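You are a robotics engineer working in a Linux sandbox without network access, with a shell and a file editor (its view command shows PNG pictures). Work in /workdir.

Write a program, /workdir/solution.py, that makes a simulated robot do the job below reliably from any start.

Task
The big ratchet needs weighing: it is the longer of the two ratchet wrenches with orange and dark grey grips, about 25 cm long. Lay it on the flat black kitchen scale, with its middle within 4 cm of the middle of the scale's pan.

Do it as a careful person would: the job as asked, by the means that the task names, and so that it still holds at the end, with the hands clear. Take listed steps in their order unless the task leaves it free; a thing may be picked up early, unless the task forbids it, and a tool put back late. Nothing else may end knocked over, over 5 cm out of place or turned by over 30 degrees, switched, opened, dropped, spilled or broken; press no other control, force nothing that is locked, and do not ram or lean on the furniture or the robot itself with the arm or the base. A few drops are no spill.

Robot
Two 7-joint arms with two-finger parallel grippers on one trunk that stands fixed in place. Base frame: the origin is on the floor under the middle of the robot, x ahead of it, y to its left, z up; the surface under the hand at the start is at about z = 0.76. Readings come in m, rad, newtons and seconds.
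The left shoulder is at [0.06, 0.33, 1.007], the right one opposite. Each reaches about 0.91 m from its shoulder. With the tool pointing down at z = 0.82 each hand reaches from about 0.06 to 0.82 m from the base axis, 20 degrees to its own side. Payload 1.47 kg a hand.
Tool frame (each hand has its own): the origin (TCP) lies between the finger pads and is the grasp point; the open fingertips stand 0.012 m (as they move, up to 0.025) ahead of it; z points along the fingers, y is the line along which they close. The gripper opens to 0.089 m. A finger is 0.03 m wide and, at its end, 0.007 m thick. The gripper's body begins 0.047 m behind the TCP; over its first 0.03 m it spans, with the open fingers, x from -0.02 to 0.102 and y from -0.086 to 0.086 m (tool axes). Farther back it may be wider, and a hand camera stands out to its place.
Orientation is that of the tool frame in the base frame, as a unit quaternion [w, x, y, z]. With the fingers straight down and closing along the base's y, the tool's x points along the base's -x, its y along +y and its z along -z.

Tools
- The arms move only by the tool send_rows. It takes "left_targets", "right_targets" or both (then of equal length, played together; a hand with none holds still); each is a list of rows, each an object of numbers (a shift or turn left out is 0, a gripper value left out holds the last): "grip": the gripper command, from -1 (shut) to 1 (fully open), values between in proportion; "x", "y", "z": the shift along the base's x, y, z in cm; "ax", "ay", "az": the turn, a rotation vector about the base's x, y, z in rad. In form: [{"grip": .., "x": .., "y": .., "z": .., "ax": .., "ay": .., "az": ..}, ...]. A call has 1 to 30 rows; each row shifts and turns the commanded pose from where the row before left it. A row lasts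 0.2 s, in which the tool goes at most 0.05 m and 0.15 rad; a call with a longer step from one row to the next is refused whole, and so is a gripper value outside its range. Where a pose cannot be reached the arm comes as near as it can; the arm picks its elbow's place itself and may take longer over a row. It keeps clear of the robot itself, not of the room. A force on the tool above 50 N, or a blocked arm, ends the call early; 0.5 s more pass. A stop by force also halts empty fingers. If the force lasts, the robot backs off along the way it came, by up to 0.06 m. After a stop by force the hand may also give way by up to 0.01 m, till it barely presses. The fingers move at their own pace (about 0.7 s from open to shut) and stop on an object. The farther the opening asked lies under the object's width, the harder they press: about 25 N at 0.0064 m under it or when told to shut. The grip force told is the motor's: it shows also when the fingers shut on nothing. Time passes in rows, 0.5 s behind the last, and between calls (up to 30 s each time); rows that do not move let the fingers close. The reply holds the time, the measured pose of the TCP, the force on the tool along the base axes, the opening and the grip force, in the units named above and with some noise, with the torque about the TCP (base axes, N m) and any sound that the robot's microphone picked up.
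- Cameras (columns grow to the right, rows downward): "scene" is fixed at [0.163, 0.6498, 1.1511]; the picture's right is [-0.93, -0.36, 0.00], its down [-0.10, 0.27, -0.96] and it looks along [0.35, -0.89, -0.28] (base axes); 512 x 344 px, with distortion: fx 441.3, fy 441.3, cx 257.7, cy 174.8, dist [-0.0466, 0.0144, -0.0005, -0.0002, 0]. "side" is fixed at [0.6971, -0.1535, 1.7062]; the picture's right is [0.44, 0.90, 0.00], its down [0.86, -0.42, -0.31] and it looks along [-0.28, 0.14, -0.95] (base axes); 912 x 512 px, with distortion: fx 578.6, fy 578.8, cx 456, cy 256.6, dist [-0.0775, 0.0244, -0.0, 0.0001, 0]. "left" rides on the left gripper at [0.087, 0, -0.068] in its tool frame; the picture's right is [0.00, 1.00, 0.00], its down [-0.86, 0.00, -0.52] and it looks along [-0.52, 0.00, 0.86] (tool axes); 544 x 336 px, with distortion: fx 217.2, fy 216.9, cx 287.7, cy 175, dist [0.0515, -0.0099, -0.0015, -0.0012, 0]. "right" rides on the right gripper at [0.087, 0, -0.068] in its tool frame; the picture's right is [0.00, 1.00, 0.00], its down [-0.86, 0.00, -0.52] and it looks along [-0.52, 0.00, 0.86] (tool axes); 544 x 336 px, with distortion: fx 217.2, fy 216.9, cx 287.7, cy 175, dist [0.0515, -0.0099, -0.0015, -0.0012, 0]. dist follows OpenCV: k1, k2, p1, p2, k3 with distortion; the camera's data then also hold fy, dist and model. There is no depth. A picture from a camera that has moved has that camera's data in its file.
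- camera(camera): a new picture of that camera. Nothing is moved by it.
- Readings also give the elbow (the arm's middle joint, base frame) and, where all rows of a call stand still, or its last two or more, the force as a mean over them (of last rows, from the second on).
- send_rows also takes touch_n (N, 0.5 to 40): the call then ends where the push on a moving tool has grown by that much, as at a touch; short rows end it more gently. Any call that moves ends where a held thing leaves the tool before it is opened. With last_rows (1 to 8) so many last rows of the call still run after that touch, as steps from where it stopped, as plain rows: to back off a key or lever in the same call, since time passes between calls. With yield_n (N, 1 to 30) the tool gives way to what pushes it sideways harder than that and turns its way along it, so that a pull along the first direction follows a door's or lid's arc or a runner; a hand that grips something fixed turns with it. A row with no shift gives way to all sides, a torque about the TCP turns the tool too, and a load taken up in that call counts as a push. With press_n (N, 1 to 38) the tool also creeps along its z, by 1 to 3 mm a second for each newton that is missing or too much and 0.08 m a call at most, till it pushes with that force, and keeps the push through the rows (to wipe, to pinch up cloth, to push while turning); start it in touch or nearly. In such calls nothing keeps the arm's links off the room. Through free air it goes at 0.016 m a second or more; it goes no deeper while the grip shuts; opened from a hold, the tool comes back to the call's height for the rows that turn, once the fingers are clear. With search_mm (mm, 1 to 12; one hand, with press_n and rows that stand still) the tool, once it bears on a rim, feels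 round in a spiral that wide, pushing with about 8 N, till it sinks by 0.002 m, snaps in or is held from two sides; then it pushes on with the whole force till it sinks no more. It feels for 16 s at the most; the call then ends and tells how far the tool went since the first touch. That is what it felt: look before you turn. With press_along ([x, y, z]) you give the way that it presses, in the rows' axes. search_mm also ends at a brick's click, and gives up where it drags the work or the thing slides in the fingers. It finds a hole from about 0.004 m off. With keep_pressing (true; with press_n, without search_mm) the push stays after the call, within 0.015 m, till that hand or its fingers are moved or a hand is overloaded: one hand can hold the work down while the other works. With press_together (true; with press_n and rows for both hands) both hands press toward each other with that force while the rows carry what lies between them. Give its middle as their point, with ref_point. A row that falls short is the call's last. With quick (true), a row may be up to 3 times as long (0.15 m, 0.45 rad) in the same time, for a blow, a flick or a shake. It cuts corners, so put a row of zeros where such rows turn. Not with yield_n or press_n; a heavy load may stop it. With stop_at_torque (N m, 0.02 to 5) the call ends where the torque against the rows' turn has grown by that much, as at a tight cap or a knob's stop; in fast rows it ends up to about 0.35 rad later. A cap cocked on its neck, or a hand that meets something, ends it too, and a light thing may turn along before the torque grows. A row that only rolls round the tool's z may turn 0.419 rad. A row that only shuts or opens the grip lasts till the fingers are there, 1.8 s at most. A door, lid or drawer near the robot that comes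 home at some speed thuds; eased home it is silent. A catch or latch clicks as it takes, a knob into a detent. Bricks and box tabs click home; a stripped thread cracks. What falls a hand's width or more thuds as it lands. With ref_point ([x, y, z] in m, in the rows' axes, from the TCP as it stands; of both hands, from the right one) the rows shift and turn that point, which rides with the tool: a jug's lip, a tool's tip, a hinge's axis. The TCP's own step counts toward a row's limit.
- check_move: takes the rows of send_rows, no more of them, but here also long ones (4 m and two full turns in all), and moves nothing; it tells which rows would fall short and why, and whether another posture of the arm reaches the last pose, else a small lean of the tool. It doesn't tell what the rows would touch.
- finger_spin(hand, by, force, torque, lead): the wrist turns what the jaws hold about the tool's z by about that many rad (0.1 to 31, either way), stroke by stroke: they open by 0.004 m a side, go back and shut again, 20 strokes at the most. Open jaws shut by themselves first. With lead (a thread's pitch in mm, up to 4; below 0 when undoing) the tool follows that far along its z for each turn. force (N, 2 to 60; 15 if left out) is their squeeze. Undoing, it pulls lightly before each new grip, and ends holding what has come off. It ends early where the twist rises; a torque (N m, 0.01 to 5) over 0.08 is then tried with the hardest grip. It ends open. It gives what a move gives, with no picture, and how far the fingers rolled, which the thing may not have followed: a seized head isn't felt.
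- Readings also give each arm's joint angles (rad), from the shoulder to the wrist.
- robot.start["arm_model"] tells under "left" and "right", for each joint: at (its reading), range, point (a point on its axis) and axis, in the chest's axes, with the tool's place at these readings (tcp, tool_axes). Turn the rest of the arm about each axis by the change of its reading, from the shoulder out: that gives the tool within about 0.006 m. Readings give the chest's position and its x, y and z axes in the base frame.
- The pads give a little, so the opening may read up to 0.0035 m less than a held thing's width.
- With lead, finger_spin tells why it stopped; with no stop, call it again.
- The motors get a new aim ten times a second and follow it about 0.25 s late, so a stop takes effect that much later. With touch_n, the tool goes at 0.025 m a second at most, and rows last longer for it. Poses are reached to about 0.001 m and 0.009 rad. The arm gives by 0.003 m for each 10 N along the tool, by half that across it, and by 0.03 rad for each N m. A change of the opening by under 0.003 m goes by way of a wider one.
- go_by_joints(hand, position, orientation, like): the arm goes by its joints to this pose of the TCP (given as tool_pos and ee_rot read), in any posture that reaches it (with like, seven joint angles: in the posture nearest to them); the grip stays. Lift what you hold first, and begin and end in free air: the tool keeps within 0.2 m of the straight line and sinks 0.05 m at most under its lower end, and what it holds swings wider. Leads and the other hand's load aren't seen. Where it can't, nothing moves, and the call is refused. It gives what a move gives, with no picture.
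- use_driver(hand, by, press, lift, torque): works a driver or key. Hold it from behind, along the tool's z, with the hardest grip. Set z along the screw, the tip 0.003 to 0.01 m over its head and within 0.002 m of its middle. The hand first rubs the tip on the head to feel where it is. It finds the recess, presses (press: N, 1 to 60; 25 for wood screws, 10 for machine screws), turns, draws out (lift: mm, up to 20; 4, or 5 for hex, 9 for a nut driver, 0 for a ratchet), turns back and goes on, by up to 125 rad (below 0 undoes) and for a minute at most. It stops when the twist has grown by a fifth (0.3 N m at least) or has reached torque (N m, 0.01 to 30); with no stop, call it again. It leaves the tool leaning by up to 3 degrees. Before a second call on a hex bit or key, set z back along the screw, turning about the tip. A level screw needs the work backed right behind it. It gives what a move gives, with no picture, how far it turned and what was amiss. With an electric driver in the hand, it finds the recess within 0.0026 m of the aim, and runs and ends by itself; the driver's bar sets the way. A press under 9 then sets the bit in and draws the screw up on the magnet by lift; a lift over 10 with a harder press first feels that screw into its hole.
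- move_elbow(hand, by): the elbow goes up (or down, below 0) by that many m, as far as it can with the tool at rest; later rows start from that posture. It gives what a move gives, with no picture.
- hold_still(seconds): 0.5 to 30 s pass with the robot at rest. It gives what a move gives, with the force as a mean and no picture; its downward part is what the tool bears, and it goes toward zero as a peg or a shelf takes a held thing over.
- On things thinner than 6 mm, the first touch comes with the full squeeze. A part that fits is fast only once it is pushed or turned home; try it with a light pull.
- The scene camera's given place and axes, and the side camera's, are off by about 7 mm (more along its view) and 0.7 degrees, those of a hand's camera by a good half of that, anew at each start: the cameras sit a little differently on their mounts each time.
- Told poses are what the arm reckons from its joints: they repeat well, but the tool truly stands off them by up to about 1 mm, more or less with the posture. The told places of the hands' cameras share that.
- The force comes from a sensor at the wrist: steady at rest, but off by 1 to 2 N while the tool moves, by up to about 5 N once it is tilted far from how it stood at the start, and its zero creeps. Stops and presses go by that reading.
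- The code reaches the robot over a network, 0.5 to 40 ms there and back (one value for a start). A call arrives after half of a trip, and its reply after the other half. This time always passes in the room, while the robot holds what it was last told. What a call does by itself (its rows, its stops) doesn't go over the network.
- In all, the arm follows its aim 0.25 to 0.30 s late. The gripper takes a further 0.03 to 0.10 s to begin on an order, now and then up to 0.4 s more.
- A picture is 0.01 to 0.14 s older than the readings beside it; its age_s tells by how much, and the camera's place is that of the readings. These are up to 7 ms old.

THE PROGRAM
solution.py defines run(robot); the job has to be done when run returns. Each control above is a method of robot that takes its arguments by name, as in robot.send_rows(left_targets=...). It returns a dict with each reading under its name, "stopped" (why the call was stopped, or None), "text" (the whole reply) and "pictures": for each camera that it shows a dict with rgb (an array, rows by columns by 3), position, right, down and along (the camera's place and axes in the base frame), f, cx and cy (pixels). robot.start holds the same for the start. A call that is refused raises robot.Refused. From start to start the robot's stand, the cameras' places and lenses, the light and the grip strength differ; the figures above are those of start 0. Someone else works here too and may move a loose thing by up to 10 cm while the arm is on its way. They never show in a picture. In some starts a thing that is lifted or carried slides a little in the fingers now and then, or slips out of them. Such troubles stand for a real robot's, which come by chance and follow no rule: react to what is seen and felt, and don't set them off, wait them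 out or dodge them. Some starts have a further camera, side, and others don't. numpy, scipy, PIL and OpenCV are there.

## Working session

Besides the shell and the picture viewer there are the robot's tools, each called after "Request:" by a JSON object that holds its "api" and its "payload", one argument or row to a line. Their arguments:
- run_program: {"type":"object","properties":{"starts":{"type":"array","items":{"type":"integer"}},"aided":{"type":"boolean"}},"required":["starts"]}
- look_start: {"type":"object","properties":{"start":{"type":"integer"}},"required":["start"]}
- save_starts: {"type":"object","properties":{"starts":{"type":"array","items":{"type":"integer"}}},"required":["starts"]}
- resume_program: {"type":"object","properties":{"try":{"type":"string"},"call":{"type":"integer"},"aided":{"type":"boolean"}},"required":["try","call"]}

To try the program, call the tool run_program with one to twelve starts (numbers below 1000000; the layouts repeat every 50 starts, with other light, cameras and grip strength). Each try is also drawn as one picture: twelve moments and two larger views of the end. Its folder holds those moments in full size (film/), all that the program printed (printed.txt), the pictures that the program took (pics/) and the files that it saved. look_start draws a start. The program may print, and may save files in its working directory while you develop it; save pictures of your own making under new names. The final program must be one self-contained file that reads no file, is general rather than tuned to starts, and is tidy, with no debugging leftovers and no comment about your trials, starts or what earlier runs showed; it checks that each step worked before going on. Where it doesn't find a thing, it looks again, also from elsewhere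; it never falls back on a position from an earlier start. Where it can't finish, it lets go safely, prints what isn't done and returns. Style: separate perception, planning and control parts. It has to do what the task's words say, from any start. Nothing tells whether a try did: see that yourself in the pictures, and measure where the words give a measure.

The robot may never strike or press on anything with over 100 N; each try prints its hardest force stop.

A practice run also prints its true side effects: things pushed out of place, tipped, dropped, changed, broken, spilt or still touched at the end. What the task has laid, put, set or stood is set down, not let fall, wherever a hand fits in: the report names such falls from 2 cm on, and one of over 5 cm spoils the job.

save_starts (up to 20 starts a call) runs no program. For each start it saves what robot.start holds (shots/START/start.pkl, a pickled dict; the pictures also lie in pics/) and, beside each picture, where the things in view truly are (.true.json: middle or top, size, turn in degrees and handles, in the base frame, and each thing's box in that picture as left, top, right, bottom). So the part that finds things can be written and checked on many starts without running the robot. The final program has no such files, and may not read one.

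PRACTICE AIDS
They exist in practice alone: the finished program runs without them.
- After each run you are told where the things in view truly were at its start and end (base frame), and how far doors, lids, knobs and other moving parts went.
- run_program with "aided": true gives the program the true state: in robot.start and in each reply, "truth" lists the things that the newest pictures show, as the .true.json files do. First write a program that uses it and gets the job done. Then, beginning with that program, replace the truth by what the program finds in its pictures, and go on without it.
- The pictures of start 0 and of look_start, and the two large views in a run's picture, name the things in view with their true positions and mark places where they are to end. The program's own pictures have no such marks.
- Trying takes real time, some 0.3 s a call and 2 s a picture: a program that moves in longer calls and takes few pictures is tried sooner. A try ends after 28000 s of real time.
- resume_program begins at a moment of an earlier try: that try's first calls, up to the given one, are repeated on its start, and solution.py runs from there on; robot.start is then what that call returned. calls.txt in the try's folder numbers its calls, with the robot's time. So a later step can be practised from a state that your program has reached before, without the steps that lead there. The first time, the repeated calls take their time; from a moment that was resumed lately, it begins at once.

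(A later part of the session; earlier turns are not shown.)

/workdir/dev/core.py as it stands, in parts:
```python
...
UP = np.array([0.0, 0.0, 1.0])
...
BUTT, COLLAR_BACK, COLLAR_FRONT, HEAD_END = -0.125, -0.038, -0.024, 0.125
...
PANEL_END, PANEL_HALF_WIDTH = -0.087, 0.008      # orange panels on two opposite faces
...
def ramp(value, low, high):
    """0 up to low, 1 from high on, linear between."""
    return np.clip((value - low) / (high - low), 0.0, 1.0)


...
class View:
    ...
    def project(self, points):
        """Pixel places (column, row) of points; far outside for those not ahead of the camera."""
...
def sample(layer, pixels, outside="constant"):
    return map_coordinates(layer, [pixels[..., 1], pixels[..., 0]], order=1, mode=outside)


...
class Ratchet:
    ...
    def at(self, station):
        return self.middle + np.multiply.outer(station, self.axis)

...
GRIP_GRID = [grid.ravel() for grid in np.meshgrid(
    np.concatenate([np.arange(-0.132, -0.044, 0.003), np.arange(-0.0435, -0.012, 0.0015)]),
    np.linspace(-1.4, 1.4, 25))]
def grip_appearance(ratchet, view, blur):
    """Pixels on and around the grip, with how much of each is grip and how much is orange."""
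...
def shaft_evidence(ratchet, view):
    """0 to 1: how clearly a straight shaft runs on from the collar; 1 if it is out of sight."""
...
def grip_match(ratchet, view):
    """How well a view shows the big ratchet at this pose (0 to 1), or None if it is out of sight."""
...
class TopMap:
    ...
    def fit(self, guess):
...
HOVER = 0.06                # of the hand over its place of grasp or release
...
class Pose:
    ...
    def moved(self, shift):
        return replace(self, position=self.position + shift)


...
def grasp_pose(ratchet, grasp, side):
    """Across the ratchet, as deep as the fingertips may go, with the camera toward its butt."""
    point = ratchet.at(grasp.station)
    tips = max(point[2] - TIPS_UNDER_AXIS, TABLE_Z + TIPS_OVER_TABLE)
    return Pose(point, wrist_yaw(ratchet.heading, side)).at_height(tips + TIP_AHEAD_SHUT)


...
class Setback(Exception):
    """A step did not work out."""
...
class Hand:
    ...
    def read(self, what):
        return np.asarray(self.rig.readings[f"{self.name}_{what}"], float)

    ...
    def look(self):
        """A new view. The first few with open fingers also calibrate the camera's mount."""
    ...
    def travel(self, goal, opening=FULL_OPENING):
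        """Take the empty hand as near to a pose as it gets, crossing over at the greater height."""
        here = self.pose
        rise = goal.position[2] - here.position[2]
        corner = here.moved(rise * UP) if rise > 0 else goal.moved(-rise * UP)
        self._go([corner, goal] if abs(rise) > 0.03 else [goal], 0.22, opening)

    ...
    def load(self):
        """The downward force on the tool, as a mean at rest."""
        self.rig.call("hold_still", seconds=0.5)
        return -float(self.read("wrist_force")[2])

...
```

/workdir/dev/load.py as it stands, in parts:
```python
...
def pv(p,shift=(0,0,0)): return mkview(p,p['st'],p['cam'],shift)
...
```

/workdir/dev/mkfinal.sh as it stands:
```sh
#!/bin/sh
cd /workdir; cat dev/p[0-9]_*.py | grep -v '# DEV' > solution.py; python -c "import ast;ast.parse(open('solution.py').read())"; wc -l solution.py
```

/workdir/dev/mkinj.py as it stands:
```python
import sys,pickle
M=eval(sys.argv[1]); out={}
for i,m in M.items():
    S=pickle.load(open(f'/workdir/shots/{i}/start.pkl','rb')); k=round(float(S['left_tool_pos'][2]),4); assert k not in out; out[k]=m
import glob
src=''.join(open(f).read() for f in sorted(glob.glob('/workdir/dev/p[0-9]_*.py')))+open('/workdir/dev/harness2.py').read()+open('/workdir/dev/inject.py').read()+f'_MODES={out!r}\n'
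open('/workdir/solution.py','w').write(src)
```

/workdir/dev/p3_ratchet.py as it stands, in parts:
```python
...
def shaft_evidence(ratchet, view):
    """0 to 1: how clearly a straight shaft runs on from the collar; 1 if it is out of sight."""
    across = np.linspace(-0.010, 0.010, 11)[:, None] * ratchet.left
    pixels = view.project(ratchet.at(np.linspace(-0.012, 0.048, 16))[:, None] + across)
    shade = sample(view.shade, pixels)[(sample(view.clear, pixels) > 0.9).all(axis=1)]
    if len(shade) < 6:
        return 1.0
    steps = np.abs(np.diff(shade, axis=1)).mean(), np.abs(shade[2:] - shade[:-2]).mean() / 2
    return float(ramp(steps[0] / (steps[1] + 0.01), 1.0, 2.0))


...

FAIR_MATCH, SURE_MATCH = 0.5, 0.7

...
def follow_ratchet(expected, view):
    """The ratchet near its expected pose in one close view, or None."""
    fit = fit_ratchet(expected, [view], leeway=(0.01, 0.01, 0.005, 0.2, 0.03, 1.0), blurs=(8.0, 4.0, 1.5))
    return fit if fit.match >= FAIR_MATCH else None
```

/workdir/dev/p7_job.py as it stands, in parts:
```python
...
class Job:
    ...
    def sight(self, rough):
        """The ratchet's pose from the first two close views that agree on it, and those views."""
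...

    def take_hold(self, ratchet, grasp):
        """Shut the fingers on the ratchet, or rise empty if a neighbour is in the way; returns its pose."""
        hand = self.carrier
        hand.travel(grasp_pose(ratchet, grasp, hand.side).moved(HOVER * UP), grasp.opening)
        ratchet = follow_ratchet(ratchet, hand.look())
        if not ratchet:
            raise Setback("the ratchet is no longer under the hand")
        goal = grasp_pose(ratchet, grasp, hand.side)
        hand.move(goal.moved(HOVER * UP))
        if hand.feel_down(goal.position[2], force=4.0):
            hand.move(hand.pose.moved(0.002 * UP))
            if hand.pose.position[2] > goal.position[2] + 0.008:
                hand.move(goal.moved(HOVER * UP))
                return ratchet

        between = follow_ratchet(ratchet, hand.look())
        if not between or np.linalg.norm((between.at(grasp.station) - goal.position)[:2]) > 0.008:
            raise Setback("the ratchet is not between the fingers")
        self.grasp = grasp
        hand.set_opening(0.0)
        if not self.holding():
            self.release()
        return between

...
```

```bash
cd /workdir/dev; export OMP_NUM_THREADS=1 OPENBLAS_NUM_THREADS=1
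cat > t31.py <<'E'
from load import *
D=pickle.load(open('/tmp/D.pkl','rb')); C=pickle.load(open('/tmp/C.pkl','rb'))
F=[];last=None
for i,kind,pose,e in C:
    if i!=last: v=pv(D[i],D[i]['shift']); last=i
    r=Ratchet(*pose)
    if grip_match(r,v) is None: continue
    pix,body,o=grip_appearance(r,v,1.5)
    across = np.linspace(-0.010, 0.010, 11)[:, None] * r.left
    px = v.project(r.at(np.linspace(-0.012, 0.048, 16))[:, None] + across); n=(sample(v.clear, px) > 0.9).all(axis=1).sum()
    F.append(dict(i=i,run=D[i]['run'],j=D[i]['j'],cam=D[i]['cam'],tag=D[i]['tag'],kind=kind,e=e,clear=sample(v.clear,pix)>0.9,body=body.astype('f4'),o=o.astype('f4'),so=sample(v.orange,pix),sg=sample(v.grey,pix),sh=shaft_evidence(r,v),n=n,lum=sample(v.rgb.max(2),pix)*170/np.percentile(v.rgb[...,:2].max(2),90),m=grip_match(r,v)))
pickle.dump(F,open('/tmp/F.pkl','wb')); print(len(F))
E
time python t31.py
cat > t32.py <<'E'
from load import *
import sys
F=pickle.load(open('/tmp/F.pkl','rb')); station,across=GRIP_GRID
def score(f,rim=1.0,edge=(0.55,0.85),boost=1.8,dark=None,few=6,shw=0.4):
    clear,body,o,so,sg=f['clear'],f['body'],f['o'],f['so'],f['sg']
    w=1-(1-rim)*ramp(np.abs(across),*edge)
    if dark: w=w*(0.2+0.8*ramp(f['lum'],*dark)) if False else np.where(np.abs(across)>0.5,w*(0.1+0.9*ramp(f['lum'],*dark)),w)
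    hit=np.minimum(o,boost*so); miss=w*(o-hit); extra=np.maximum(so-o,0)
    ov=lambda part:hit[part].sum()/max((hit+miss+extra)[part].sum(),1e-6)
    d=clear&(body>0.9)&(o<0.1); rear=d&(station<PANEL_END)
    sh=1.0 if f['n']<few else f['sh']
    return min(ov(clear),ov(clear&(station>COLLAR_BACK)))*min(sg[p].mean() for p in(d,rear) if p.sum()>=60)*(1-shw+shw*sh)
good=lambda f:np.abs(f['e'][:2]).max()<25 and abs(f['e'][3])<15
near=lambda f:f['tag']!='survey' and f['cam']=='left'
T=[f for f in F if f['kind']=='true']; Tn=[f for f in T if near(f)]; Tf=[f for f in T if f['tag']=='survey' and f['cam']=='left']
B=[f for f in F if f['kind']=='find' and not good(f)]; W=[f for f in F if f['kind']=='follow' and (abs(f['e'][0])>12 or abs(f['e'][1])>5 or abs(f['e'][3])>6)]
print(len(Tn),len(Tf),len(B),len(W))
for kw in({},dict(rim=0.3),dict(rim=0.0),dict(rim=0.3,edge=(0.7,0.9)),dict(dark=(30,70)),dict(rim=0.5,dark=(30,70)),dict(rim=0.3,few=9)):
    S=lambda L:np.array([score(f,**kw) for f in L])
    print(kw); print('  near',np.percentile(S(Tn),(0,1,5,50)).round(2),'far',np.percentile(S(Tf),(0,5,20,50)).round(2),'| false near',np.sort(S([f for f in B if near(f)]))[[-30,-10,-3,-1]].round(2),'false far',np.sort(S([f for f in B if not near(f)]))[[-30,-10,-3,-1]].round(2),'| wrong follow',np.sort(S(W))[[-30,-10,-3,-1]].round(2))
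for f in sorted(Tn,key=score)[:12]: print(f['run'],f['j'],f['tag'],round(score(f),2),round(score(f,rim=0.3),2),f['n'],round(f['sh'],2),f['e'])
for f in sorted(W,key=score)[-8:]: print('W',f['run'],f['j'],f['tag'],round(score(f),2),round(score(f,rim=0.3),2),f['n'],round(f['sh'],2),f['e'])
E
python t32.py
```

```text
2727
407 69 1542 222
{}
  near [0.46 0.54 0.79 0.88] far [0.56 0.66 0.78 0.86] | false near [0.51 0.54 0.62 0.63] false far [0.53 0.58 0.6  0.6 ] | wrong follow [0.13 0.28 0.64 0.72]
{'rim': 0.3}
  near [0.5  0.55 0.82 0.9 ] far [0.7  0.8  0.84 0.89] | false near [0.64 0.68 0.71 0.75] false far [0.67 0.72 0.74 0.75] | wrong follow [0.15 0.38 0.69 0.78]
{'rim': 0.0}
  near [0.5  0.6  0.84 0.91] far [0.79 0.82 0.88 0.9 ] | false near [0.73 0.76 0.81 0.84] false far [0.76 0.84 0.85 0.85] | wrong follow [0.16 0.44 0.72 0.81]
{'rim': 0.3, 'edge': (0.7, 0.9)}
  near [0.5  0.55 0.82 0.9 ] far [0.67 0.79 0.83 0.89] | false near [0.62 0.66 0.7  0.73] false far [0.65 0.7  0.71 0.73] | wrong follow [0.14 0.35 0.69 0.77]
{'dark': (30, 70)}
  near [0.5  0.54 0.82 0.89] far [0.68 0.75 0.82 0.88] | false near [0.53 0.59 0.72 0.77] false far [0.64 0.71 0.74 0.76] | wrong follow [0.16 0.31 0.67 0.75]
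{'rim': 0.5, 'dark': (30, 70)}
  near [0.5  0.56 0.82 0.9 ] far [0.74 0.8  0.85 0.89] | false near [0.61 0.66 0.76 0.81] false far [0.7  0.78 0.8  0.81] | wrong follow [0.16 0.37 0.7  0.78]
{'rim': 0.3, 'few': 9}
  near [0.5  0.7  0.82 0.9 ] far [0.7  0.8  0.84 0.89] | false near [0.64 0.68 0.71 0.75] false far [0.67 0.72 0.74 0.75] | wrong follow [0.15 0.38 0.69 0.78]
020_start33 16 free_shaft 0.46 0.54 7 0.43 [ 0.869  0.764 -1.101  0.723  2.944  9.507]
020_start24 30 carry 0.5 0.5 16 0.0 [ 3.47   1.328  1.076  2.514  1.875 25.237]
013_start24 28 carry 0.5 0.5 16 0.0 [ 4.078  1.094  0.878  2.504  1.356 23.992]
013_start24 30 carry 0.5 0.5 16 0.0 [ 4.245  1.083  0.52   2.986  1.506 22.58 ]
020_start24 28 carry 0.53 0.54 16 0.13 [ 5.371  0.017  0.079  2.985  1.103 26.915]
020_start33 30 sight 0.61 0.74 16 1.0 [ 2.234  1.02  -4.539  0.41   1.577 13.422]
020_start265 19 sight 0.64 0.77 16 1.0 [ 2.365  1.035 -1.898  0.202  2.673 15.007]
014_start33 89 sight 0.67 0.77 16 1.0 [ 2.415  1.797 -1.865  0.659  2.201 15.271]
020_start33 15 free_shaft 0.68 0.76 16 1.0 [ 2.016  0.551 -2.877  0.8    2.239  9.132]
012_start22 21 free_shaft 0.69 0.75 5 1.0 [-2.13  -0.091  2.046 -1.094  4.372 -7.741]
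019_start33 15 sight 0.69 0.78 16 1.0 [ 2.111  1.204 -2.52   0.258  2.285 15.415]
020_start33 17 let_go_safely 0.69 0.8 16 1.0 [ 2.481 -0.207 -4.731 -0.038  2.605  7.098]
W 009_start17 11 pick_up 0.3 0.4 10 1.0 [ 13.332  66.257 -27.188  23.264   2.325  18.005]
W 020_start265 11 pick_up 0.31 0.41 9 1.0 [ 11.147  61.439 -22.762  20.167   3.55   17.849]
W 013_start29 11 pick_up 0.32 0.4 10 1.0 [ 14.516  61.694 -25.886  19.993   3.343  15.621]
W 012_start18 20 pick_up 0.53 0.57 12 0.49 [ 0.362  4.264 -0.951  9.717  3.101 -3.446]
W 014_start31 11 pick_up 0.57 0.65 0 1.0 [ -0.527  -6.683   1.466 -12.006   1.004  16.098]
W 014_start31 10 pick_up 0.64 0.69 13 0.88 [ 1.793  5.172  0.813  8.661  3.262 -1.069]
W 014_start30 18 pick_up 0.71 0.78 16 1.0 [ 3.287  4.985 -2.826  7.407  3.509  0.069]
W 013_start29 20 pick_up 0.72 0.77 12 0.97 [1.763 4.157 0.815 6.514 3.543 3.868]
real	0m57.741s
user	0m56.066s
sys	0m0.937s
```

```bash
cd /workdir/dev; export OMP_NUM_THREADS=1 OPENBLAS_NUM_THREADS=1
sed -i "s/^for kw in(.*/for kw in({},dict(few=9)):/" t32.py; python t32.py | head -6
python - <<'E'
def sub(f,old,new):
    s=open(f).read(); assert s.count(old)==1,(f,old); open(f,'w').write(s.replace(old,new))
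sub('p3_ratchet.py','1 if it is out of sight."""\n    across','1 if it is mostly out of sight."""\n    across')
sub('p3_ratchet.py','if len(shade) < 6:','if len(shade) <= len(pixels) / 2:')
sub('p3_ratchet.py','FAIR_MATCH, SURE_MATCH = 0.5, 0.7','WEAK_MATCH, FAIR_MATCH, SURE_MATCH = 0.4, 0.5, 0.7')
sub('p3_ratchet.py','''blurs=(8.0, 4.0, 1.5))
    return fit if fit.match >= FAIR_MATCH else None''','''blurs=(8.0, 4.0, 1.5))
    return fit if fit.match >= WEAK_MATCH else None''')
sub('p7_job.py','''    def take_hold(self, ratchet, grasp):
        """Shut the fingers on the ratchet, or rise empty if a neighbour is in the way; returns its pose."""
        hand = self.carrier
        hand.travel(grasp_pose(ratchet, grasp, hand.side).moved(HOVER * UP), grasp.opening)
        ratchet = follow_ratchet(ratchet, hand.look())
        if not ratchet:
            raise Setback("the ratchet is no longer under the hand")
        goal''','''    def hover_over(self, expected, grasp):
        """Go over the place of grasp till a look finds the ratchet where expected; returns its pose."""
        hand = self.carrier
        for _ in range(3):
            hand.travel(grasp_pose(expected, grasp, hand.side).moved(HOVER * UP), grasp.opening)
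            ratchet = follow_ratchet(expected, hand.look())
            if not ratchet:
                break
            if np.linalg.norm((ratchet.middle - expected.middle)[:2]) < 0.006:
                return ratchet
            expected = ratchet
        raise Setback("the ratchet is no longer under the hand")

    def take_hold(self, ratchet, grasp):
        """Shut the fingers on the ratchet, or rise empty if a neighbour is in the way; returns its pose."""
        hand = self.carrier
        ratchet = self.hover_over(ratchet, grasp)
        goal''')
E
python mkinj.py "{33:'sight:2:move_ratchet((-0.075,0.012),0.0)', 265:'pick_up:1:move_ratchet((-0.02,-0.004),0.08)', 237:'sight:2:move_ratchet((-0.095,-0.004),0.05)'}"
```

```text
407 69 1542 222
{}
  near [0.46 0.54 0.79 0.88] far [0.56 0.66 0.78 0.86] | false near [0.51 0.54 0.62 0.63] false far [0.53 0.58 0.6  0.6 ] | wrong follow [0.13 0.28 0.64 0.72]
{'few': 9}
  near [0.5  0.59 0.79 0.88] far [0.56 0.66 0.78 0.86] | false near [0.51 0.54 0.62 0.63] false far [0.53 0.58 0.6  0.6 ] | wrong follow [0.13 0.28 0.64 0.72]
020_start33 16 free_shaft 0.46 0.54 7 0.43 [ 0.869  0.764 -1.101  0.723  2.944  9.507]
```

Request:
{"api": "run_program", "payload": {
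  "starts": [33,265,237],
  "aided": true
}}

```text
start 33: the program ran to its end; ended at 223 s after 132 calls; force stops 0; side effects: none; picture: runs/021_start33/film.png
truly, at the start (base frame, m): big ratchet middle [0.663, 0.156, 0.778], turned 177.0 degrees; kitchen scale pan top [0.388, -0.06, 0.778], turned -90.0 degrees; kitchen scale middle [0.37, -0.06, 0.769], turned -90.0 degrees; bit case catch middle [0.606, -0.105, 0.785], turned to -0.0 degrees (shut 0.0, open 25.0); kitchen scale tare button middle [0.284, -0.115, 0.779], slid to -0.0 (shut 0.0, open 0.002); spinner handle middle [0.585, 0.256, 0.772], turned 100.0 degrees; bit case lid middle [0.632, -0.048, 0.772], turned to 180.0 degrees (shut 0.0, open 180.0); long spline bit middle [0.568, 0.078, 0.774], turned -102.0 degrees; long spline bit middle [0.583, 0.075, 0.774], turned -102.0 degrees; long hex bit middle [0.598, 0.073, 0.774], turned -102.0 degrees; long hex bit middle [0.614, 0.069, 0.774], turned -102.0 degrees; worn sealing ring middle [0.592, 0.322, 0.769], turned -90.0 degrees; reducer cover middle [0.596, 0.321, 0.766], turned -90.0 degrees; small ratchet middle [0.649, 0.204, 0.771], turned -164.0 degrees; long star bit middle [0.651, 0.061, 0.774], turned -102.0 degrees; short hex bit middle [0.681, 0.031, 0.774], turned -102.0 degrees
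truly, at the end (base frame, m): big ratchet middle [0.374, -0.054, 0.796], turned 138.0 degrees; kitchen scale pan top [0.388, -0.06, 0.778], turned -90.0 degrees; long spline bit middle [0.548, 0.071, 0.774], turned -96.0 degrees; long spline bit middle [0.563, 0.07, 0.774], turned -96.0 degrees; long hex bit middle [0.578, 0.068, 0.774], turned -96.0 degrees; spinner handle middle [0.585, 0.256, 0.772], turned 100.0 degrees; long hex bit middle [0.595, 0.066, 0.774], turned -96.0 degrees; small ratchet middle [0.649, 0.207, 0.772], turned -168.0 degrees; long star bit middle [0.633, 0.062, 0.774], turned -97.0 degrees; large socket middle [0.432, -0.147, 0.797], turned 138.0 degrees; long star bit middle [0.649, 0.06, 0.774], turned -97.0 degrees; bit case middle [0.637, 0.067, 0.77], turned -96.0 degrees; short hex bit middle [0.674, 0.079, 0.774], turned -97.0 degrees; short star bit middle [0.698, 0.078, 0.774], turned -97.0 degrees; short hex bit middle [0.665, 0.035, 0.774], turned -96.0 degrees; small socket middle [0.667, 0.269, 0.766], turned 100.0 degrees
truly, parts that move: bit case catch turns from 0 (shut) to 25 (open) degrees: -0 at the start, -0 to -0 on the way, -0 at the end; kitchen scale tare button slides from 0 (shut) to 2 (open) mm: -0 at the start, -0 to -0 on the way, -0 at the end; bit case lid turns from 0 (shut) to 180 (open) degrees: 180 at the start, 180 to 180 on the way, 180 at the end; big ratchet reverse lever turns from -25 (shut) to 25 (open) degrees: 25 at the start, 25 to 25 on the way, 25 at the end; small ratchet reverse lever turns from -25 (shut) to 25 (open) degrees: 25 at the start, 25 to 25 on the way, 25 at the end; small ratchet release button slides from 0 (shut) to 3 (open) mm: -0 at the start, -0 to -0 on the way,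 -0 at the end; big ratchet release button slides from 0 (shut) to 3 (open) mm: -0 at the start, -0 to -0 on the way, -0 at the end; big ratchet drive turns from 0 (shut) to 360 (open) degrees: -0.1 at the start, -0.1 to 2.8 on the way, 2.8 at the end
mode sight:2:move_ratchet((-0.075,0.012),0.0)
Setback: the shaft was hemmed in, so the ratchet had to be drawn back first.
Done: the big ratchet lies on the scale, 1.4 cm from the middle of the pan.
moved small ratchet [0. 3. 1.] -4.0
moved bit case lid [-8. -1.  0.] 0
moved bit case [-20.   1.   0.] 6.0
moved star bit socket [ 0. -1.  0.] -3.0

start 265: the program ran to its end; ended at 144 s after 89 calls; force stops 0; side effects: none; picture: runs/021_start265/film.png
truly, at the start (base frame, m): big ratchet middle [0.663, 0.056, 0.778], turned 177.0 degrees; kitchen scale pan top [0.388, -0.16, 0.778], turned -90.0 degrees; spinner handle middle [0.585, 0.156, 0.772], turned 100.0 degrees; kitchen scale middle [0.37, -0.16, 0.769], turned -90.0 degrees; kitchen scale tare button middle [0.284, -0.215, 0.779], slid to -0.0 (shut 0.0, open 0.002); worn sealing ring middle [0.592, 0.222, 0.769], turned -90.0 degrees; long spline bit middle [0.568, -0.022, 0.774], turned -102.0 degrees; reducer cover middle [0.596, 0.221, 0.766], turned -90.0 degrees; bit case catch middle [0.606, -0.205, 0.785], turned to -0.0 degrees (shut 0.0, open 25.0); long spline bit middle [0.583, -0.025, 0.774], turned -102.0 degrees; small ratchet middle [0.649, 0.104, 0.771], turned -164.0 degrees; long hex bit middle [0.598, -0.027, 0.774], turned -102.0 degrees; long hex bit middle [0.614, -0.031, 0.774], turned -102.0 degrees; small socket middle [0.667, 0.169, 0.766], turned 100.0 degrees; bit case lid middle [0.632, -0.148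, 0.772], turned to 180.0 degrees (shut 0.0, open 180.0); reducer body middle [0.597, 0.312, 0.783], turned -90.0 degrees
truly, at the end (base frame, m): big ratchet middle [0.371, -0.148, 0.796], turned 139.0 degrees; kitchen scale pan top [0.388, -0.16, 0.778], turned -90.0 degrees; spinner handle middle [0.585, 0.156, 0.772], turned 100.0 degrees; worn sealing ring middle [0.592, 0.222, 0.769], turned -90.0 degrees; reducer cover middle [0.596, 0.221, 0.766], turned -90.0 degrees; small ratchet middle [0.649, 0.104, 0.771], turned -164.0 degrees; small socket middle [0.667, 0.169, 0.766], turned 100.0 degrees; large socket middle [0.432, -0.239, 0.797], turned 139.0 degrees; reducer body middle [0.597, 0.312, 0.783], turned -90.0 degrees; sheet of squared paper middle [0.652, 0.266, 0.76], its own corners [[0.549, 0.431, 0.76], [0.549, 0.101, 0.76], [0.755, 0.101, 0.76], [0.755, 0.431, 0.76]], 100% lying open; valve housing middle [0.707, 0.265, 0.793], turned -90.0 degrees; star bit socket middle [0.712, 0.099, 0.769], turned -164.0 degrees; long spline bit middle [0.568, -0.022, 0.774], turned -102.0 degrees; long spline bit middle [0.583, -0.025, 0.774], turned -102.0 degrees; long hex bit middle [0.598, -0.027, 0.774], turned -102.0 degrees; loose bolt middle [0.537, -0.537, 0.768], turned 68.0 degrees
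truly, parts that move: kitchen scale tare button slides from 0 (shut) to 2 (open) mm: -0 at the start, -0 to -0 on the way, -0 at the end; bit case catch turns from 0 (shut) to 25 (open) degrees: -0 at the start, -0 to -0 on the way, -0 at the end; bit case lid turns from 0 (shut) to 180 (open) degrees: 180 at the start, 180 to 180 on the way, 180 at the end; big ratchet reverse lever turns from -25 (shut) to 25 (open) degrees: 25 at the start, 25 to 25 on the way, 25 at the end; big ratchet release button slides from 0 (shut) to 3 (open) mm: -0 at the start, -0 to -0 on the way, -0 at the end; small ratchet reverse lever turns from -25 (shut) to 25 (open) degrees: 25 at the start, 25 to 25 on the way, 25 at the end; small ratchet release button slides from 0 (shut) to 3 (open) mm: -0 at the start, -0 to -0 on the way, -0 at the end; small ratchet drive turns from 0 (shut) to 360 (open) degrees: 0 at the start, 0 to 0 on the way, 0 at the end
mode pick_up:1:move_ratchet((-0.02,-0.004),0.08)
Setback: the ratchet is no longer under the hand.
Done: the big ratchet lies on the scale, 2.1 cm from the middle of the pan.

start 237: the program ran to its end; ended at 197 s after 116 calls; force stops 0; side effects: none; picture: runs/021_start237/film.png
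truly, at the start (base frame, m): big ratchet middle [0.663, 0.106, 0.778], turned 177.0 degrees; kitchen scale pan top [0.388, -0.11, 0.778], turned -90.0 degrees; kitchen scale middle [0.37, -0.11, 0.769], turned -90.0 degrees; kitchen scale tare button middle [0.284, -0.165, 0.779], slid to -0.0 (shut 0.0, open 0.002); spinner handle middle [0.585, 0.206, 0.772], turned 100.0 degrees; bit case catch middle [0.606, -0.155, 0.785], turned to -0.0 degrees (shut 0.0, open 25.0); worn sealing ring middle [0.592, 0.272, 0.769], turned -90.0 degrees; reducer cover middle [0.596, 0.271, 0.766], turned -90.0 degrees; long spline bit middle [0.568, 0.028, 0.774], turned -102.0 degrees; bit case lid middle [0.632, -0.098, 0.772], turned to 180.0 degrees (shut 0.0, open 180.0); long spline bit middle [0.583, 0.025, 0.774], turned -102.0 degrees; small ratchet middle [0.649, 0.154, 0.771], turned -164.0 degrees; long hex bit middle [0.598, 0.023, 0.774], turned -102.0 degrees; reducer body middle [0.597, 0.362, 0.783], turned -90.0 degrees; long hex bit middle [0.614, 0.019, 0.774], turned -102.0 degrees; small socket middle [0.667, 0.219, 0.766], turned 100.0 degrees
truly, at the end (base frame, m): big ratchet middle [0.365, -0.102, 0.796], turned 139.0 degrees; kitchen scale pan top [0.388, -0.11, 0.778], turned -90.0 degrees; spinner handle middle [0.585, 0.206, 0.772], turned 100.0 degrees; small ratchet middle [0.649, 0.154, 0.771], turned -164.0 degrees; long spline bit middle [0.568, 0.028, 0.774], turned -102.0 degrees; worn sealing ring middle [0.592, 0.272, 0.769], turned -90.0 degrees; long spline bit middle [0.583, 0.025, 0.774], turned -102.0 degrees; reducer cover middle [0.596, 0.271, 0.766], turned -90.0 degrees; small ratchet reverse lever middle [0.689, 0.174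, 0.774], turned to 25.0 degrees (shut -25.0, open 25.0); large socket middle [0.427, -0.193, 0.793], turned 137.0 degrees; long hex bit middle [0.598, 0.023, 0.774], turned -102.0 degrees; small socket middle [0.667, 0.219, 0.766], turned 100.0 degrees; long hex bit middle [0.614, 0.019, 0.774], turned -102.0 degrees; small ratchet release button middle [0.704, 0.177, 0.775], slid to -0.0 (shut 0.0, open 0.003); star bit socket middle [0.712, 0.148, 0.769], turned -164.0 degrees; big ratchet release button middle [0.453, -0.162, 0.801], slid to -0.0 (shut 0.0, open 0.003)
truly, parts that move: kitchen scale tare button slides from 0 (shut) to 2 (open) mm: -0 at the start, -0 to -0 on the way, -0 at the end; bit case catch turns from 0 (shut) to 25 (open) degrees: -0 at the start, -0 to -0 on the way, -0 at the end; bit case lid turns from 0 (shut) to 180 (open) degrees: 180 at the start, 180 to 180 on the way, 180 at the end; small ratchet reverse lever turns from -25 (shut) to 25 (open) degrees: 25 at the start, 25 to 25 on the way, 25 at the end; small ratchet release button slides from 0 (shut) to 3 (open) mm: -0 at the start, -0 to -0 on the way, -0 at the end; big ratchet reverse lever turns from -25 (shut) to 25 (open) degrees: 25 at the start, 25 to 25 on the way, 25 at the end; big ratchet release button slides from 0 (shut) to 3 (open) mm: -0 at the start, -0 to -0 on the way, -0 at the end; big ratchet drive turns from 0 (shut) to 360 (open) degrees: 0.2 at the start, 0.2 to 12 on the way, 12 at the end
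mode sight:2:move_ratchet((-0.095,-0.004),0.05)
Setback: the shaft was hemmed in, so the ratchet had to be drawn back first.
Done: the big ratchet lies on the scale, 2.3 cm from the middle of the pan.
```

```bash
cd /workdir/dev; grep -v "survey find_ratchet none" ../runs/021_start265/notes.txt | head -30; echo; grep -v "survey find_ratchet none" ../runs/021_start33/notes.txt | sed -n 8,45p
```

```text
mode pick_up:1:move_ratchet((-0.02,-0.004),0.08)
  8.9 #5 survey find_scale err x-2 y-3 h+0.0 m0.70
 14.8 #7 survey find_ratchet err s-1 l-0 z-2 h+0.4 p+2.5 m0.88
 14.8 survey done left  w0.0888 z1.0005 [-7.9 -2.2  3.8]
 21.1 share_roles done left  w0.0888 z1.0006 [-7.9 -2.2  3.8]
 25.9 #9 sight find_ratchet err s+1 l+1 z-0 h+0.5 p+2.7 m0.85
 25.9 #9 sight find_ratchet err s+2 l+0 z-2 h+0.1 p+2.4 m0.68
 25.9 sight done left err s+2 l+0 z-2 h+0.4 p+1.8 m0.67 w0.0888 z0.8997 [-7.6 -2.2  3.4]
inject move_ratchet((-0.02,-0.004),0.08)
 51.9 #10 pick_up follow_ratchet none
 55.8 let_go_safely done left  w0.0883 z0.9596 [-7.6 -2.2  3.4]
 72.8 #14 survey find_scale err x-2 y-3 h-0.0 m0.70
 79.1 #16 survey find_ratchet err s+1 l-1 z-2 h-0.1 p+2.3 m0.83
 79.1 #16 survey find_ratchet err s+5 l-4 z-2 h-4.2 p+3.8 m0.66
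 79.1 survey done left  w0.0883 z0.9996 [-7.6 -2.2  3.4]
 85.5 share_roles done left  w0.0883 z0.9996 [-7.6 -2.2  3.4]
 90.1 #18 sight find_ratchet err s+2 l+1 z-1 h+0.6 p+2.6 m0.83
 90.1 #18 sight find_ratchet err s+3 l+1 z-2 h-0.5 p+2.2 m0.71
 90.1 sight done left err s+2 l+1 z-2 h-0.0 p+0.6 m0.69 w0.0883 z0.8995 [-7.6 -2.2  3.4]
 95.6 #19 pick_up follow_ratchet err s+3 l+1 z-4 h+0.6 p+0.7 m0.83
102.8 #20 pick_up follow_ratchet err s+3 l+1 z-3 h+1.4 p+0.3 m0.82
104.5 take_hold done left  w0.0163 z0.7873 [-7.6 -2.2  3.4]
107.5 pick_up done left  w0.0163 z0.8342 [-7.6 -2.2  3.4]
111.0 #21 carry follow_ratchet err s+4 l+1 z-4 h+1.0 p-0.6 m0.76
111.0 #22 carry find_scale err x+2 y-12 h-2.0 m0.65
116.0 #23 carry follow_ratchet err s+3 l+1 z-4 h+1.3 p-0.7 m0.81
116.0 #24 carry find_scale err x+0 y-3 h+0.0 m0.64
119.0 #25 carry follow_ratchet err s+3 l+0 z-5 h+0.9 p-0.7 m0.81
119.0 #26 carry find_scale err x+0 y-3 h+0.0 m0.66
119.0 carry done left  w0.0163 z0.8346 [-7.6 -2.2  3.4]

 44.3 #9 sight find_ratchet err s+3 l+1 z-4 h-1.3 p+2.6 m0.87
 49.7 #10 sight find_ratchet err s+3 l+1 z-4 h-1.3 p+2.6 m0.87
 49.7 #10 sight find_ratchet none
 49.7 sight done left err s+3 l-0 z-5 h-1.6 p+0.6 m0.87 w0.0887 z0.8835 [-6.   0.4  1.5]
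 55.4 #11 pick_up follow_ratchet err s+3 l+1 z-7 h+1.0 p-0.2 m0.85
 64.5 take_hold done left  w0.0333 z0.8473 [-6.   0.4  1.5]
 65.8 #12 pick_up follow_ratchet err s+4 l+1 z-9 h+1.1 p-0.9 m0.83
 74.7 take_hold done left  w0.0232 z0.8475 [-6.   0.4  1.5]
 76.0 #13 pick_up follow_ratchet err s+4 l+1 z-10 h+1.1 p-1.6 m0.70
 85.0 take_hold done left  w0.0232 z0.8481 [-6.   0.4  1.5]
 86.3 #14 pick_up follow_ratchet err s+3 l+1 z-10 h+1.5 p-1.6 m0.86
 95.5 take_hold done left  w0.0232 z0.8479 [-6.   0.4  1.5]
 97.2 #15 free_shaft follow_ratchet err s+1 l+0 z-4 h+1.0 p-2.4 m0.57
104.2 #16 free_shaft follow_ratchet err s-1 l+1 z-2 h+1.3 p-0.4 m0.53
105.7 take_hold done left  w0.0325 z0.7877 [-6.   0.4  1.5]
115.7 free_shaft done left  w0.0456 z0.8477 [-6.   0.4  1.5]
119.3 let_go_safely done left  w0.0887 z0.9601 [-6.   0.4  1.5]
128.4 #20 survey find_scale err x+0 y-3 h-0.9 m0.69
128.4 #20 survey find_ratchet err s-0 l-0 z-3 h+1.4 p+2.0 m0.54
128.4 #20 survey find_ratchet err s+4 l+2 z-4 h-1.1 p+2.7 m0.69
135.8 #22 survey find_ratchet err s+1 l+1 z-2 h+0.7 p+2.4 m0.63
152.5 #26 survey find_ratchet err s+2 l-1 z-2 h-0.8 p+2.6 m0.58
152.5 #26 survey find_ratchet err s+4 l-4 z-3 h-6.8 p+3.3 m0.67
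161.4 #28 survey find_ratchet err s+1 l+2 z-3 h+2.0 p+2.0 m0.51
161.4 #28 survey find_ratchet err s+7 l+2 z-6 h-9.6 p+2.9 m0.71
161.4 survey done left  w0.0887 z0.9598 [-6.   0.4  1.5]
166.7 share_roles done left  w0.0887 z0.9598 [-6.   0.4  1.5]
172.4 #30 sight find_ratchet err s+1 l-1 z-4 h+0.6 p+2.6 m0.88
172.4 #30 sight find_ratchet err s+2 l+0 z-5 h-0.2 p+1.9 m0.70
172.4 sight done left err s+1 l-0 z-4 h-0.2 p-0.4 m0.66 w0.0887 z0.8944 [-6.   0.4  1.5]
179.0 #31 pick_up follow_ratchet err s+2 l+1 z-8 h+0.9 p-0.7 m0.83
186.0 #32 pick_up follow_ratchet err s+2 l+1 z-6 h+1.3 p-1.1 m0.81
187.7 take_hold done left  w0.0163 z0.7876 [-6.   0.4  1.5]
190.6 pick_up done left  w0.0163 z0.8391 [-6.   0.4  1.5]
192.9 #33 carry follow_ratchet err s+2 l+1 z-6 h+0.8 p-1.0 m0.80
192.9 #34 carry find_scale err x+1 y-7 h-2.1 m0.68
198.1 #35 carry follow_ratchet err s+2 l+0 z-5 h-0.1 p+0.0 m0.85
198.1 #36 carry find_scale err x+1 y-2 h-1.2 m0.64
```

```bash
cd /workdir; sh dev/mkfinal.sh; python - <<'E'
import ast,re,collections
src=open('/workdir/solution.py').read(); tree=ast.parse(src)
names=collections.Counter(n.id for n in ast.walk(tree) if isinstance(n,ast.Name) and isinstance(n.ctx,ast.Load))
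attrs=collections.Counter(n.attr for n in ast.walk(tree) if isinstance(n,ast.Attribute) and isinstance(n.ctx,ast.Load))
for n in tree.body:
    if isinstance(n,(ast.Import,ast.ImportFrom)):
        for a in n.names:
            if not names[a.asname or a.name]: print('unused import',a.name)
    elif isinstance(n,ast.Assign):
        for t in ast.walk(n.targets[0]):
            if isinstance(t,ast.Name) and not names[t.id]: print('unused const',t.id)
    elif isinstance(n,(ast.FunctionDef,ast.ClassDef)):
        if not names[n.name]: print('unused def',n.name)
        if isinstance(n,ast.ClassDef):
            for m in n.body:
                if isinstance(m,ast.FunctionDef) and not attrs[m.name] and m.name!='__init__': print('unused method',n.name,m.name)
for i,l in enumerate(src.splitlines(),1):
    if len(l)>120: print('long',i,len(l))
    if re.search(r'DEV|truth|pickle|open\(|trial|\bstart \d|earlier',l): print('flag',i,l)
E
```

```text
1065 solution.py
```

Request:
{"api": "run_program", "payload": {
  "starts": [340,1341,2442,7543,15644,30745,61846,120947,250048,500149,777712,901327]
}}

```text
start 340: the program ran to its end; ended at 78 s after 53 calls; force stops 0; side effects: none; picture: runs/022_start340/film.png
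truly, at the start (base frame, m): big ratchet middle [0.663, 0.106, 0.778], turned 177.0 degrees; kitchen scale pan top [0.388, -0.11, 0.778], turned -90.0 degrees; kitchen scale middle [0.37, -0.11, 0.769], turned -90.0 degrees; kitchen scale tare button middle [0.284, -0.165, 0.779], slid to -0.0 (shut 0.0, open 0.002); bit case catch middle [0.606, -0.155, 0.785], turned to -0.0 degrees (shut 0.0, open 25.0); spinner handle middle [0.585, 0.206, 0.772], turned 100.0 degrees; worn sealing ring middle [0.592, 0.272, 0.769], turned -90.0 degrees; bit case lid middle [0.632, -0.098, 0.772], turned to 180.0 degrees (shut 0.0, open 180.0); reducer cover middle [0.596, 0.271, 0.766], turned -90.0 degrees; long spline bit middle [0.568, 0.028, 0.774], turned -102.0 degrees; long spline bit middle [0.583, 0.025, 0.774], turned -102.0 degrees; small ratchet middle [0.649, 0.154, 0.771], turned -164.0 degrees; long hex bit middle [0.598, 0.023, 0.774], turned -102.0 degrees; long hex bit middle [0.614, 0.019, 0.774], turned -102.0 degrees; reducer body middle [0.597, 0.362, 0.783], turned -90.0 degrees; small socket middle [0.667, 0.219, 0.766], turned 100.0 degrees
truly, at the end (base frame, m): big ratchet middle [0.374, -0.098, 0.796], turned 140.0 degrees; kitchen scale pan top [0.388, -0.11, 0.778], turned -90.0 degrees; large socket middle [0.436, -0.188, 0.793], turned 140.0 degrees; big ratchet drive middle [0.444, -0.179, 0.796], turned to 0.0 degrees (shut 0.0, open 360.0); big ratchet release button middle [0.462, -0.158, 0.801], slid to -0.0 (shut 0.0, open 0.003); big ratchet reverse lever middle [0.444, -0.14, 0.8], turned to 25.0 degrees (shut -25.0, open 25.0); loose bolt middle [0.537, -0.487, 0.768], turned 68.0 degrees; spinner handle middle [0.585, 0.206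, 0.772], turned 100.0 degrees; loose bolt middle [0.53, -0.513, 0.768], turned -21.0 degrees; kitchen scale tare button middle [0.284, -0.165, 0.779], slid to -0.0 (shut 0.0, open 0.002); loose bolt middle [0.586, -0.488, 0.768], turned -86.0 degrees; loose bolt middle [0.562, -0.523, 0.768], turned 13.0 degrees; bolt tray middle [0.56, -0.53, 0.77], turned -88.0 degrees; loose bolt middle [0.556, -0.551, 0.768], turned 111.0 degrees; kitchen scale middle [0.37, -0.11, 0.769], turned -90.0 degrees; worn sealing ring middle [0.592, 0.272, 0.769], turned -90.0 degrees
truly, parts that move: kitchen scale tare button slides from 0 (shut) to 2 (open) mm: -0 at the start, -0 to -0 on the way, -0 at the end; bit case catch turns from 0 (shut) to 25 (open) degrees: -0 at the start, -0 to -0 on the way, -0 at the end; bit case lid turns from 0 (shut) to 180 (open) degrees: 180 at the start, 180 to 180 on the way, 180 at the end; small ratchet reverse lever turns from -25 (shut) to 25 (open) degrees: 25 at the start, 25 to 25 on the way, 25 at the end; small ratchet release button slides from 0 (shut) to 3 (open) mm: -0 at the start, -0 to -0 on the way, -0 at the end; big ratchet reverse lever turns from -25 (shut) to 25 (open) degrees: 25 at the start, 25 to 25 on the way, 25 at the end; small ratchet drive turns from 0 (shut) to 360 (open) degrees: 0 at the start, 0 to 0 on the way, 0 at the end; big ratchet release button slides from 0 (shut) to 3 (open) mm: -0 at the start, -0 to -0 on the way, -0 at the end
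Done: the big ratchet lies on the scale, 1.7 cm from the middle of the pan.

start 1341: the program ran to its end; ended at 78 s after 49 calls; force stops 0; side effects: none; picture: runs/022_start1341/film.png
truly, at the start (base frame, m): big ratchet middle [0.663, 0.106, 0.778], turned 177.0 degrees; kitchen scale pan top [0.388, -0.11, 0.778], turned -90.0 degrees; spinner handle middle [0.585, 0.206, 0.772], turned 100.0 degrees; worn sealing ring middle [0.592, 0.272, 0.769], turned -90.0 degrees; reducer cover middle [0.596, 0.271, 0.766], turned -90.0 degrees; kitchen scale middle [0.37, -0.11, 0.769], turned -90.0 degrees; small ratchet middle [0.649, 0.154, 0.771], turned -164.0 degrees; small socket middle [0.667, 0.219, 0.766], turned 100.0 degrees; reducer body middle [0.597, 0.362, 0.783], turned -90.0 degrees; kitchen scale tare button middle [0.284, -0.165, 0.779], slid to -0.0 (shut 0.0, open 0.002); long spline bit middle [0.568, 0.028, 0.774], turned -102.0 degrees; long spline bit middle [0.583, 0.025, 0.774], turned -102.0 degrees; sheet of squared paper middle [0.652, 0.316, 0.76], its own corners [[0.549, 0.481, 0.76], [0.549, 0.151, 0.76], [0.755, 0.151, 0.76], [0.755, 0.481, 0.76]], 100% lying open; bit case catch middle [0.606, -0.155, 0.785], turned to -0.0 degrees (shut 0.0, open 25.0); long hex bit middle [0.598, 0.023, 0.774], turned -102.0 degrees; long hex bit middle [0.614, 0.019, 0.774], turned -102.0 degrees
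truly, at the end (base frame, m): big ratchet middle [0.374, -0.1, 0.796], turned 139.0 degrees; kitchen scale pan top [0.388, -0.11, 0.778], turned -90.0 degrees; large socket middle [0.435, -0.191, 0.793], turned 139.0 degrees; big ratchet drive middle [0.443, -0.181, 0.796], turned to 0.0 degrees (shut 0.0, open 360.0); big ratchet release button middle [0.461, -0.16, 0.801], slid to -0.0 (shut 0.0, open 0.003); big ratchet reverse lever middle [0.443, -0.143, 0.8], turned to 25.0 degrees (shut -25.0, open 25.0); loose bolt middle [0.537, -0.487, 0.768], turned 68.0 degrees; spinner handle middle [0.585, 0.206, 0.772], turned 100.0 degrees; loose bolt middle [0.53, -0.513, 0.768], turned -21.0 degrees; kitchen scale tare button middle [0.284, -0.165, 0.779], slid to -0.0 (shut 0.0, open 0.002); loose bolt middle [0.586, -0.488, 0.768], turned -86.0 degrees; loose bolt middle [0.562, -0.523, 0.768], turned 13.0 degrees; bolt tray middle [0.56, -0.53, 0.77], turned -88.0 degrees; loose bolt middle [0.556, -0.551, 0.768], turned 111.0 degrees; kitchen scale middle [0.37, -0.11, 0.769], turned -90.0 degrees; worn sealing ring middle [0.592, 0.272, 0.769], turned -90.0 degrees
truly, parts that move: kitchen scale tare button slides from 0 (shut) to 2 (open) mm: -0 at the start, -0 to -0 on the way, -0 at the end; bit case catch turns from 0 (shut) to 25 (open) degrees: -0 at the start, -0 to -0 on the way, -0 at the end; bit case lid turns from 0 (shut) to 180 (open) degrees: 180 at the start, 180 to 180 on the way, 180 at the end; big ratchet reverse lever turns from -25 (shut) to 25 (open) degrees: 25 at the start, 25 to 25 on the way, 25 at the end; big ratchet release button slides from 0 (shut) to 3 (open) mm: -0 at the start, -0 to -0 on the way, -0 at the end; small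 ratchet reverse lever turns from -25 (shut) to 25 (open) degrees: 25 at the start, 25 to 25 on the way, 25 at the end; small ratchet release button slides from 0 (shut) to 3 (open) mm: -0 at the start, -0 to -0 on the way, -0 at the end; small ratchet drive turns from 0 (shut) to 360 (open) degrees: 0 at the start, 0 to 0 on the way, 0 at the end
Done: the big ratchet lies on the scale, 1.6 cm from the middle of the pan.

start 2442: the program ran to its end; ended at 75 s after 49 calls; force stops 0; side effects: none; picture: runs/022_start2442/film.png
truly, at the start (base frame, m): big ratchet middle [0.663, 0.106, 0.778], turned 177.0 degrees; kitchen scale pan top [0.388, -0.11, 0.778], turned -90.0 degrees; spinner handle middle [0.585, 0.206, 0.772], turned 100.0 degrees; kitchen scale middle [0.37, -0.11, 0.769], turned -90.0 degrees; kitchen scale tare button middle [0.284, -0.165, 0.779], slid to -0.0 (shut 0.0, open 0.002); long spline bit middle [0.568, 0.028, 0.774], turned -102.0 degrees; long spline bit middle [0.583, 0.025, 0.774], turned -102.0 degrees; worn sealing ring middle [0.592, 0.272, 0.769], turned -90.0 degrees; reducer cover middle [0.596, 0.271, 0.766], turned -90.0 degrees; long hex bit middle [0.598, 0.023, 0.774], turned -102.0 degrees; small ratchet middle [0.649, 0.154, 0.771], turned -164.0 degrees; bit case catch middle [0.606, -0.155, 0.785], turned to -0.0 degrees (shut 0.0, open 25.0); long hex bit middle [0.614, 0.019, 0.774], turned -102.0 degrees; small socket middle [0.667, 0.219, 0.766], turned 100.0 degrees; long star bit middle [0.651, 0.011, 0.774], turned -102.0 degrees; reducer body middle [0.597, 0.362, 0.783], turned -90.0 degrees
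truly, at the end (base frame, m): big ratchet middle [0.372, -0.098, 0.796], turned 141.0 degrees; kitchen scale pan top [0.388, -0.11, 0.778], turned -90.0 degrees; large socket middle [0.436, -0.187, 0.793], turned 141.0 degrees; big ratchet drive middle [0.444, -0.177, 0.796], turned to 0.0 degrees (shut 0.0, open 360.0); big ratchet release button middle [0.461, -0.155, 0.801], slid to -0.0 (shut 0.0, open 0.003); big ratchet reverse lever middle [0.443, -0.139, 0.8], turned to 25.0 degrees (shut -25.0, open 25.0); loose bolt middle [0.537, -0.487, 0.768], turned 68.0 degrees; spinner handle middle [0.585, 0.206, 0.772], turned 100.0 degrees; loose bolt middle [0.53, -0.513, 0.768], turned -21.0 degrees; kitchen scale tare button middle [0.284, -0.165, 0.779], slid to -0.0 (shut 0.0, open 0.002); loose bolt middle [0.586, -0.488, 0.768], turned -86.0 degrees; loose bolt middle [0.562, -0.523, 0.768], turned 13.0 degrees; bolt tray middle [0.56, -0.53, 0.77], turned -88.0 degrees; loose bolt middle [0.556, -0.551, 0.768], turned 111.0 degrees; kitchen scale middle [0.37, -0.11, 0.769], turned -90.0 degrees; worn sealing ring middle [0.592, 0.272, 0.769], turned -90.0 degrees
truly, parts that move: kitchen scale tare button slides from 0 (shut) to 2 (open) mm: -0 at the start, -0 to -0 on the way, -0 at the end; bit case catch turns from 0 (shut) to 25 (open) degrees: -0 at the start, -0 to -0 on the way, -0 at the end; bit case lid turns from 0 (shut) to 180 (open) degrees: 180 at the start, 180 to 180 on the way, 180 at the end; small ratchet release button slides from 0 (shut) to 3 (open) mm: -0 at the start, -0 to -0 on the way, -0 at the end; big ratchet reverse lever turns from -25 (shut) to 25 (open) degrees: 25 at the start, 25 to 25 on the way, 25 at the end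; small ratchet reverse lever turns from -25 (shut) to 25 (open) degrees: 25 at the start, 25 to 25 on the way, 25 at the end; big ratchet release button slides from 0 (shut) to 3 (open) mm: -0 at the start, -0 to -0 on the way, -0 at the end; small ratchet drive turns from 0 (shut) to 360 (open) degrees: 0 at the start, 0 to 0 on the way, 0 at the end
Done: the big ratchet lies on the scale, 1.8 cm from the middle of the pan.

start 7543: the program ran to its end; ended at 76 s after 49 calls; force stops 0; side effects: none; picture: runs/022_start7543/film.png
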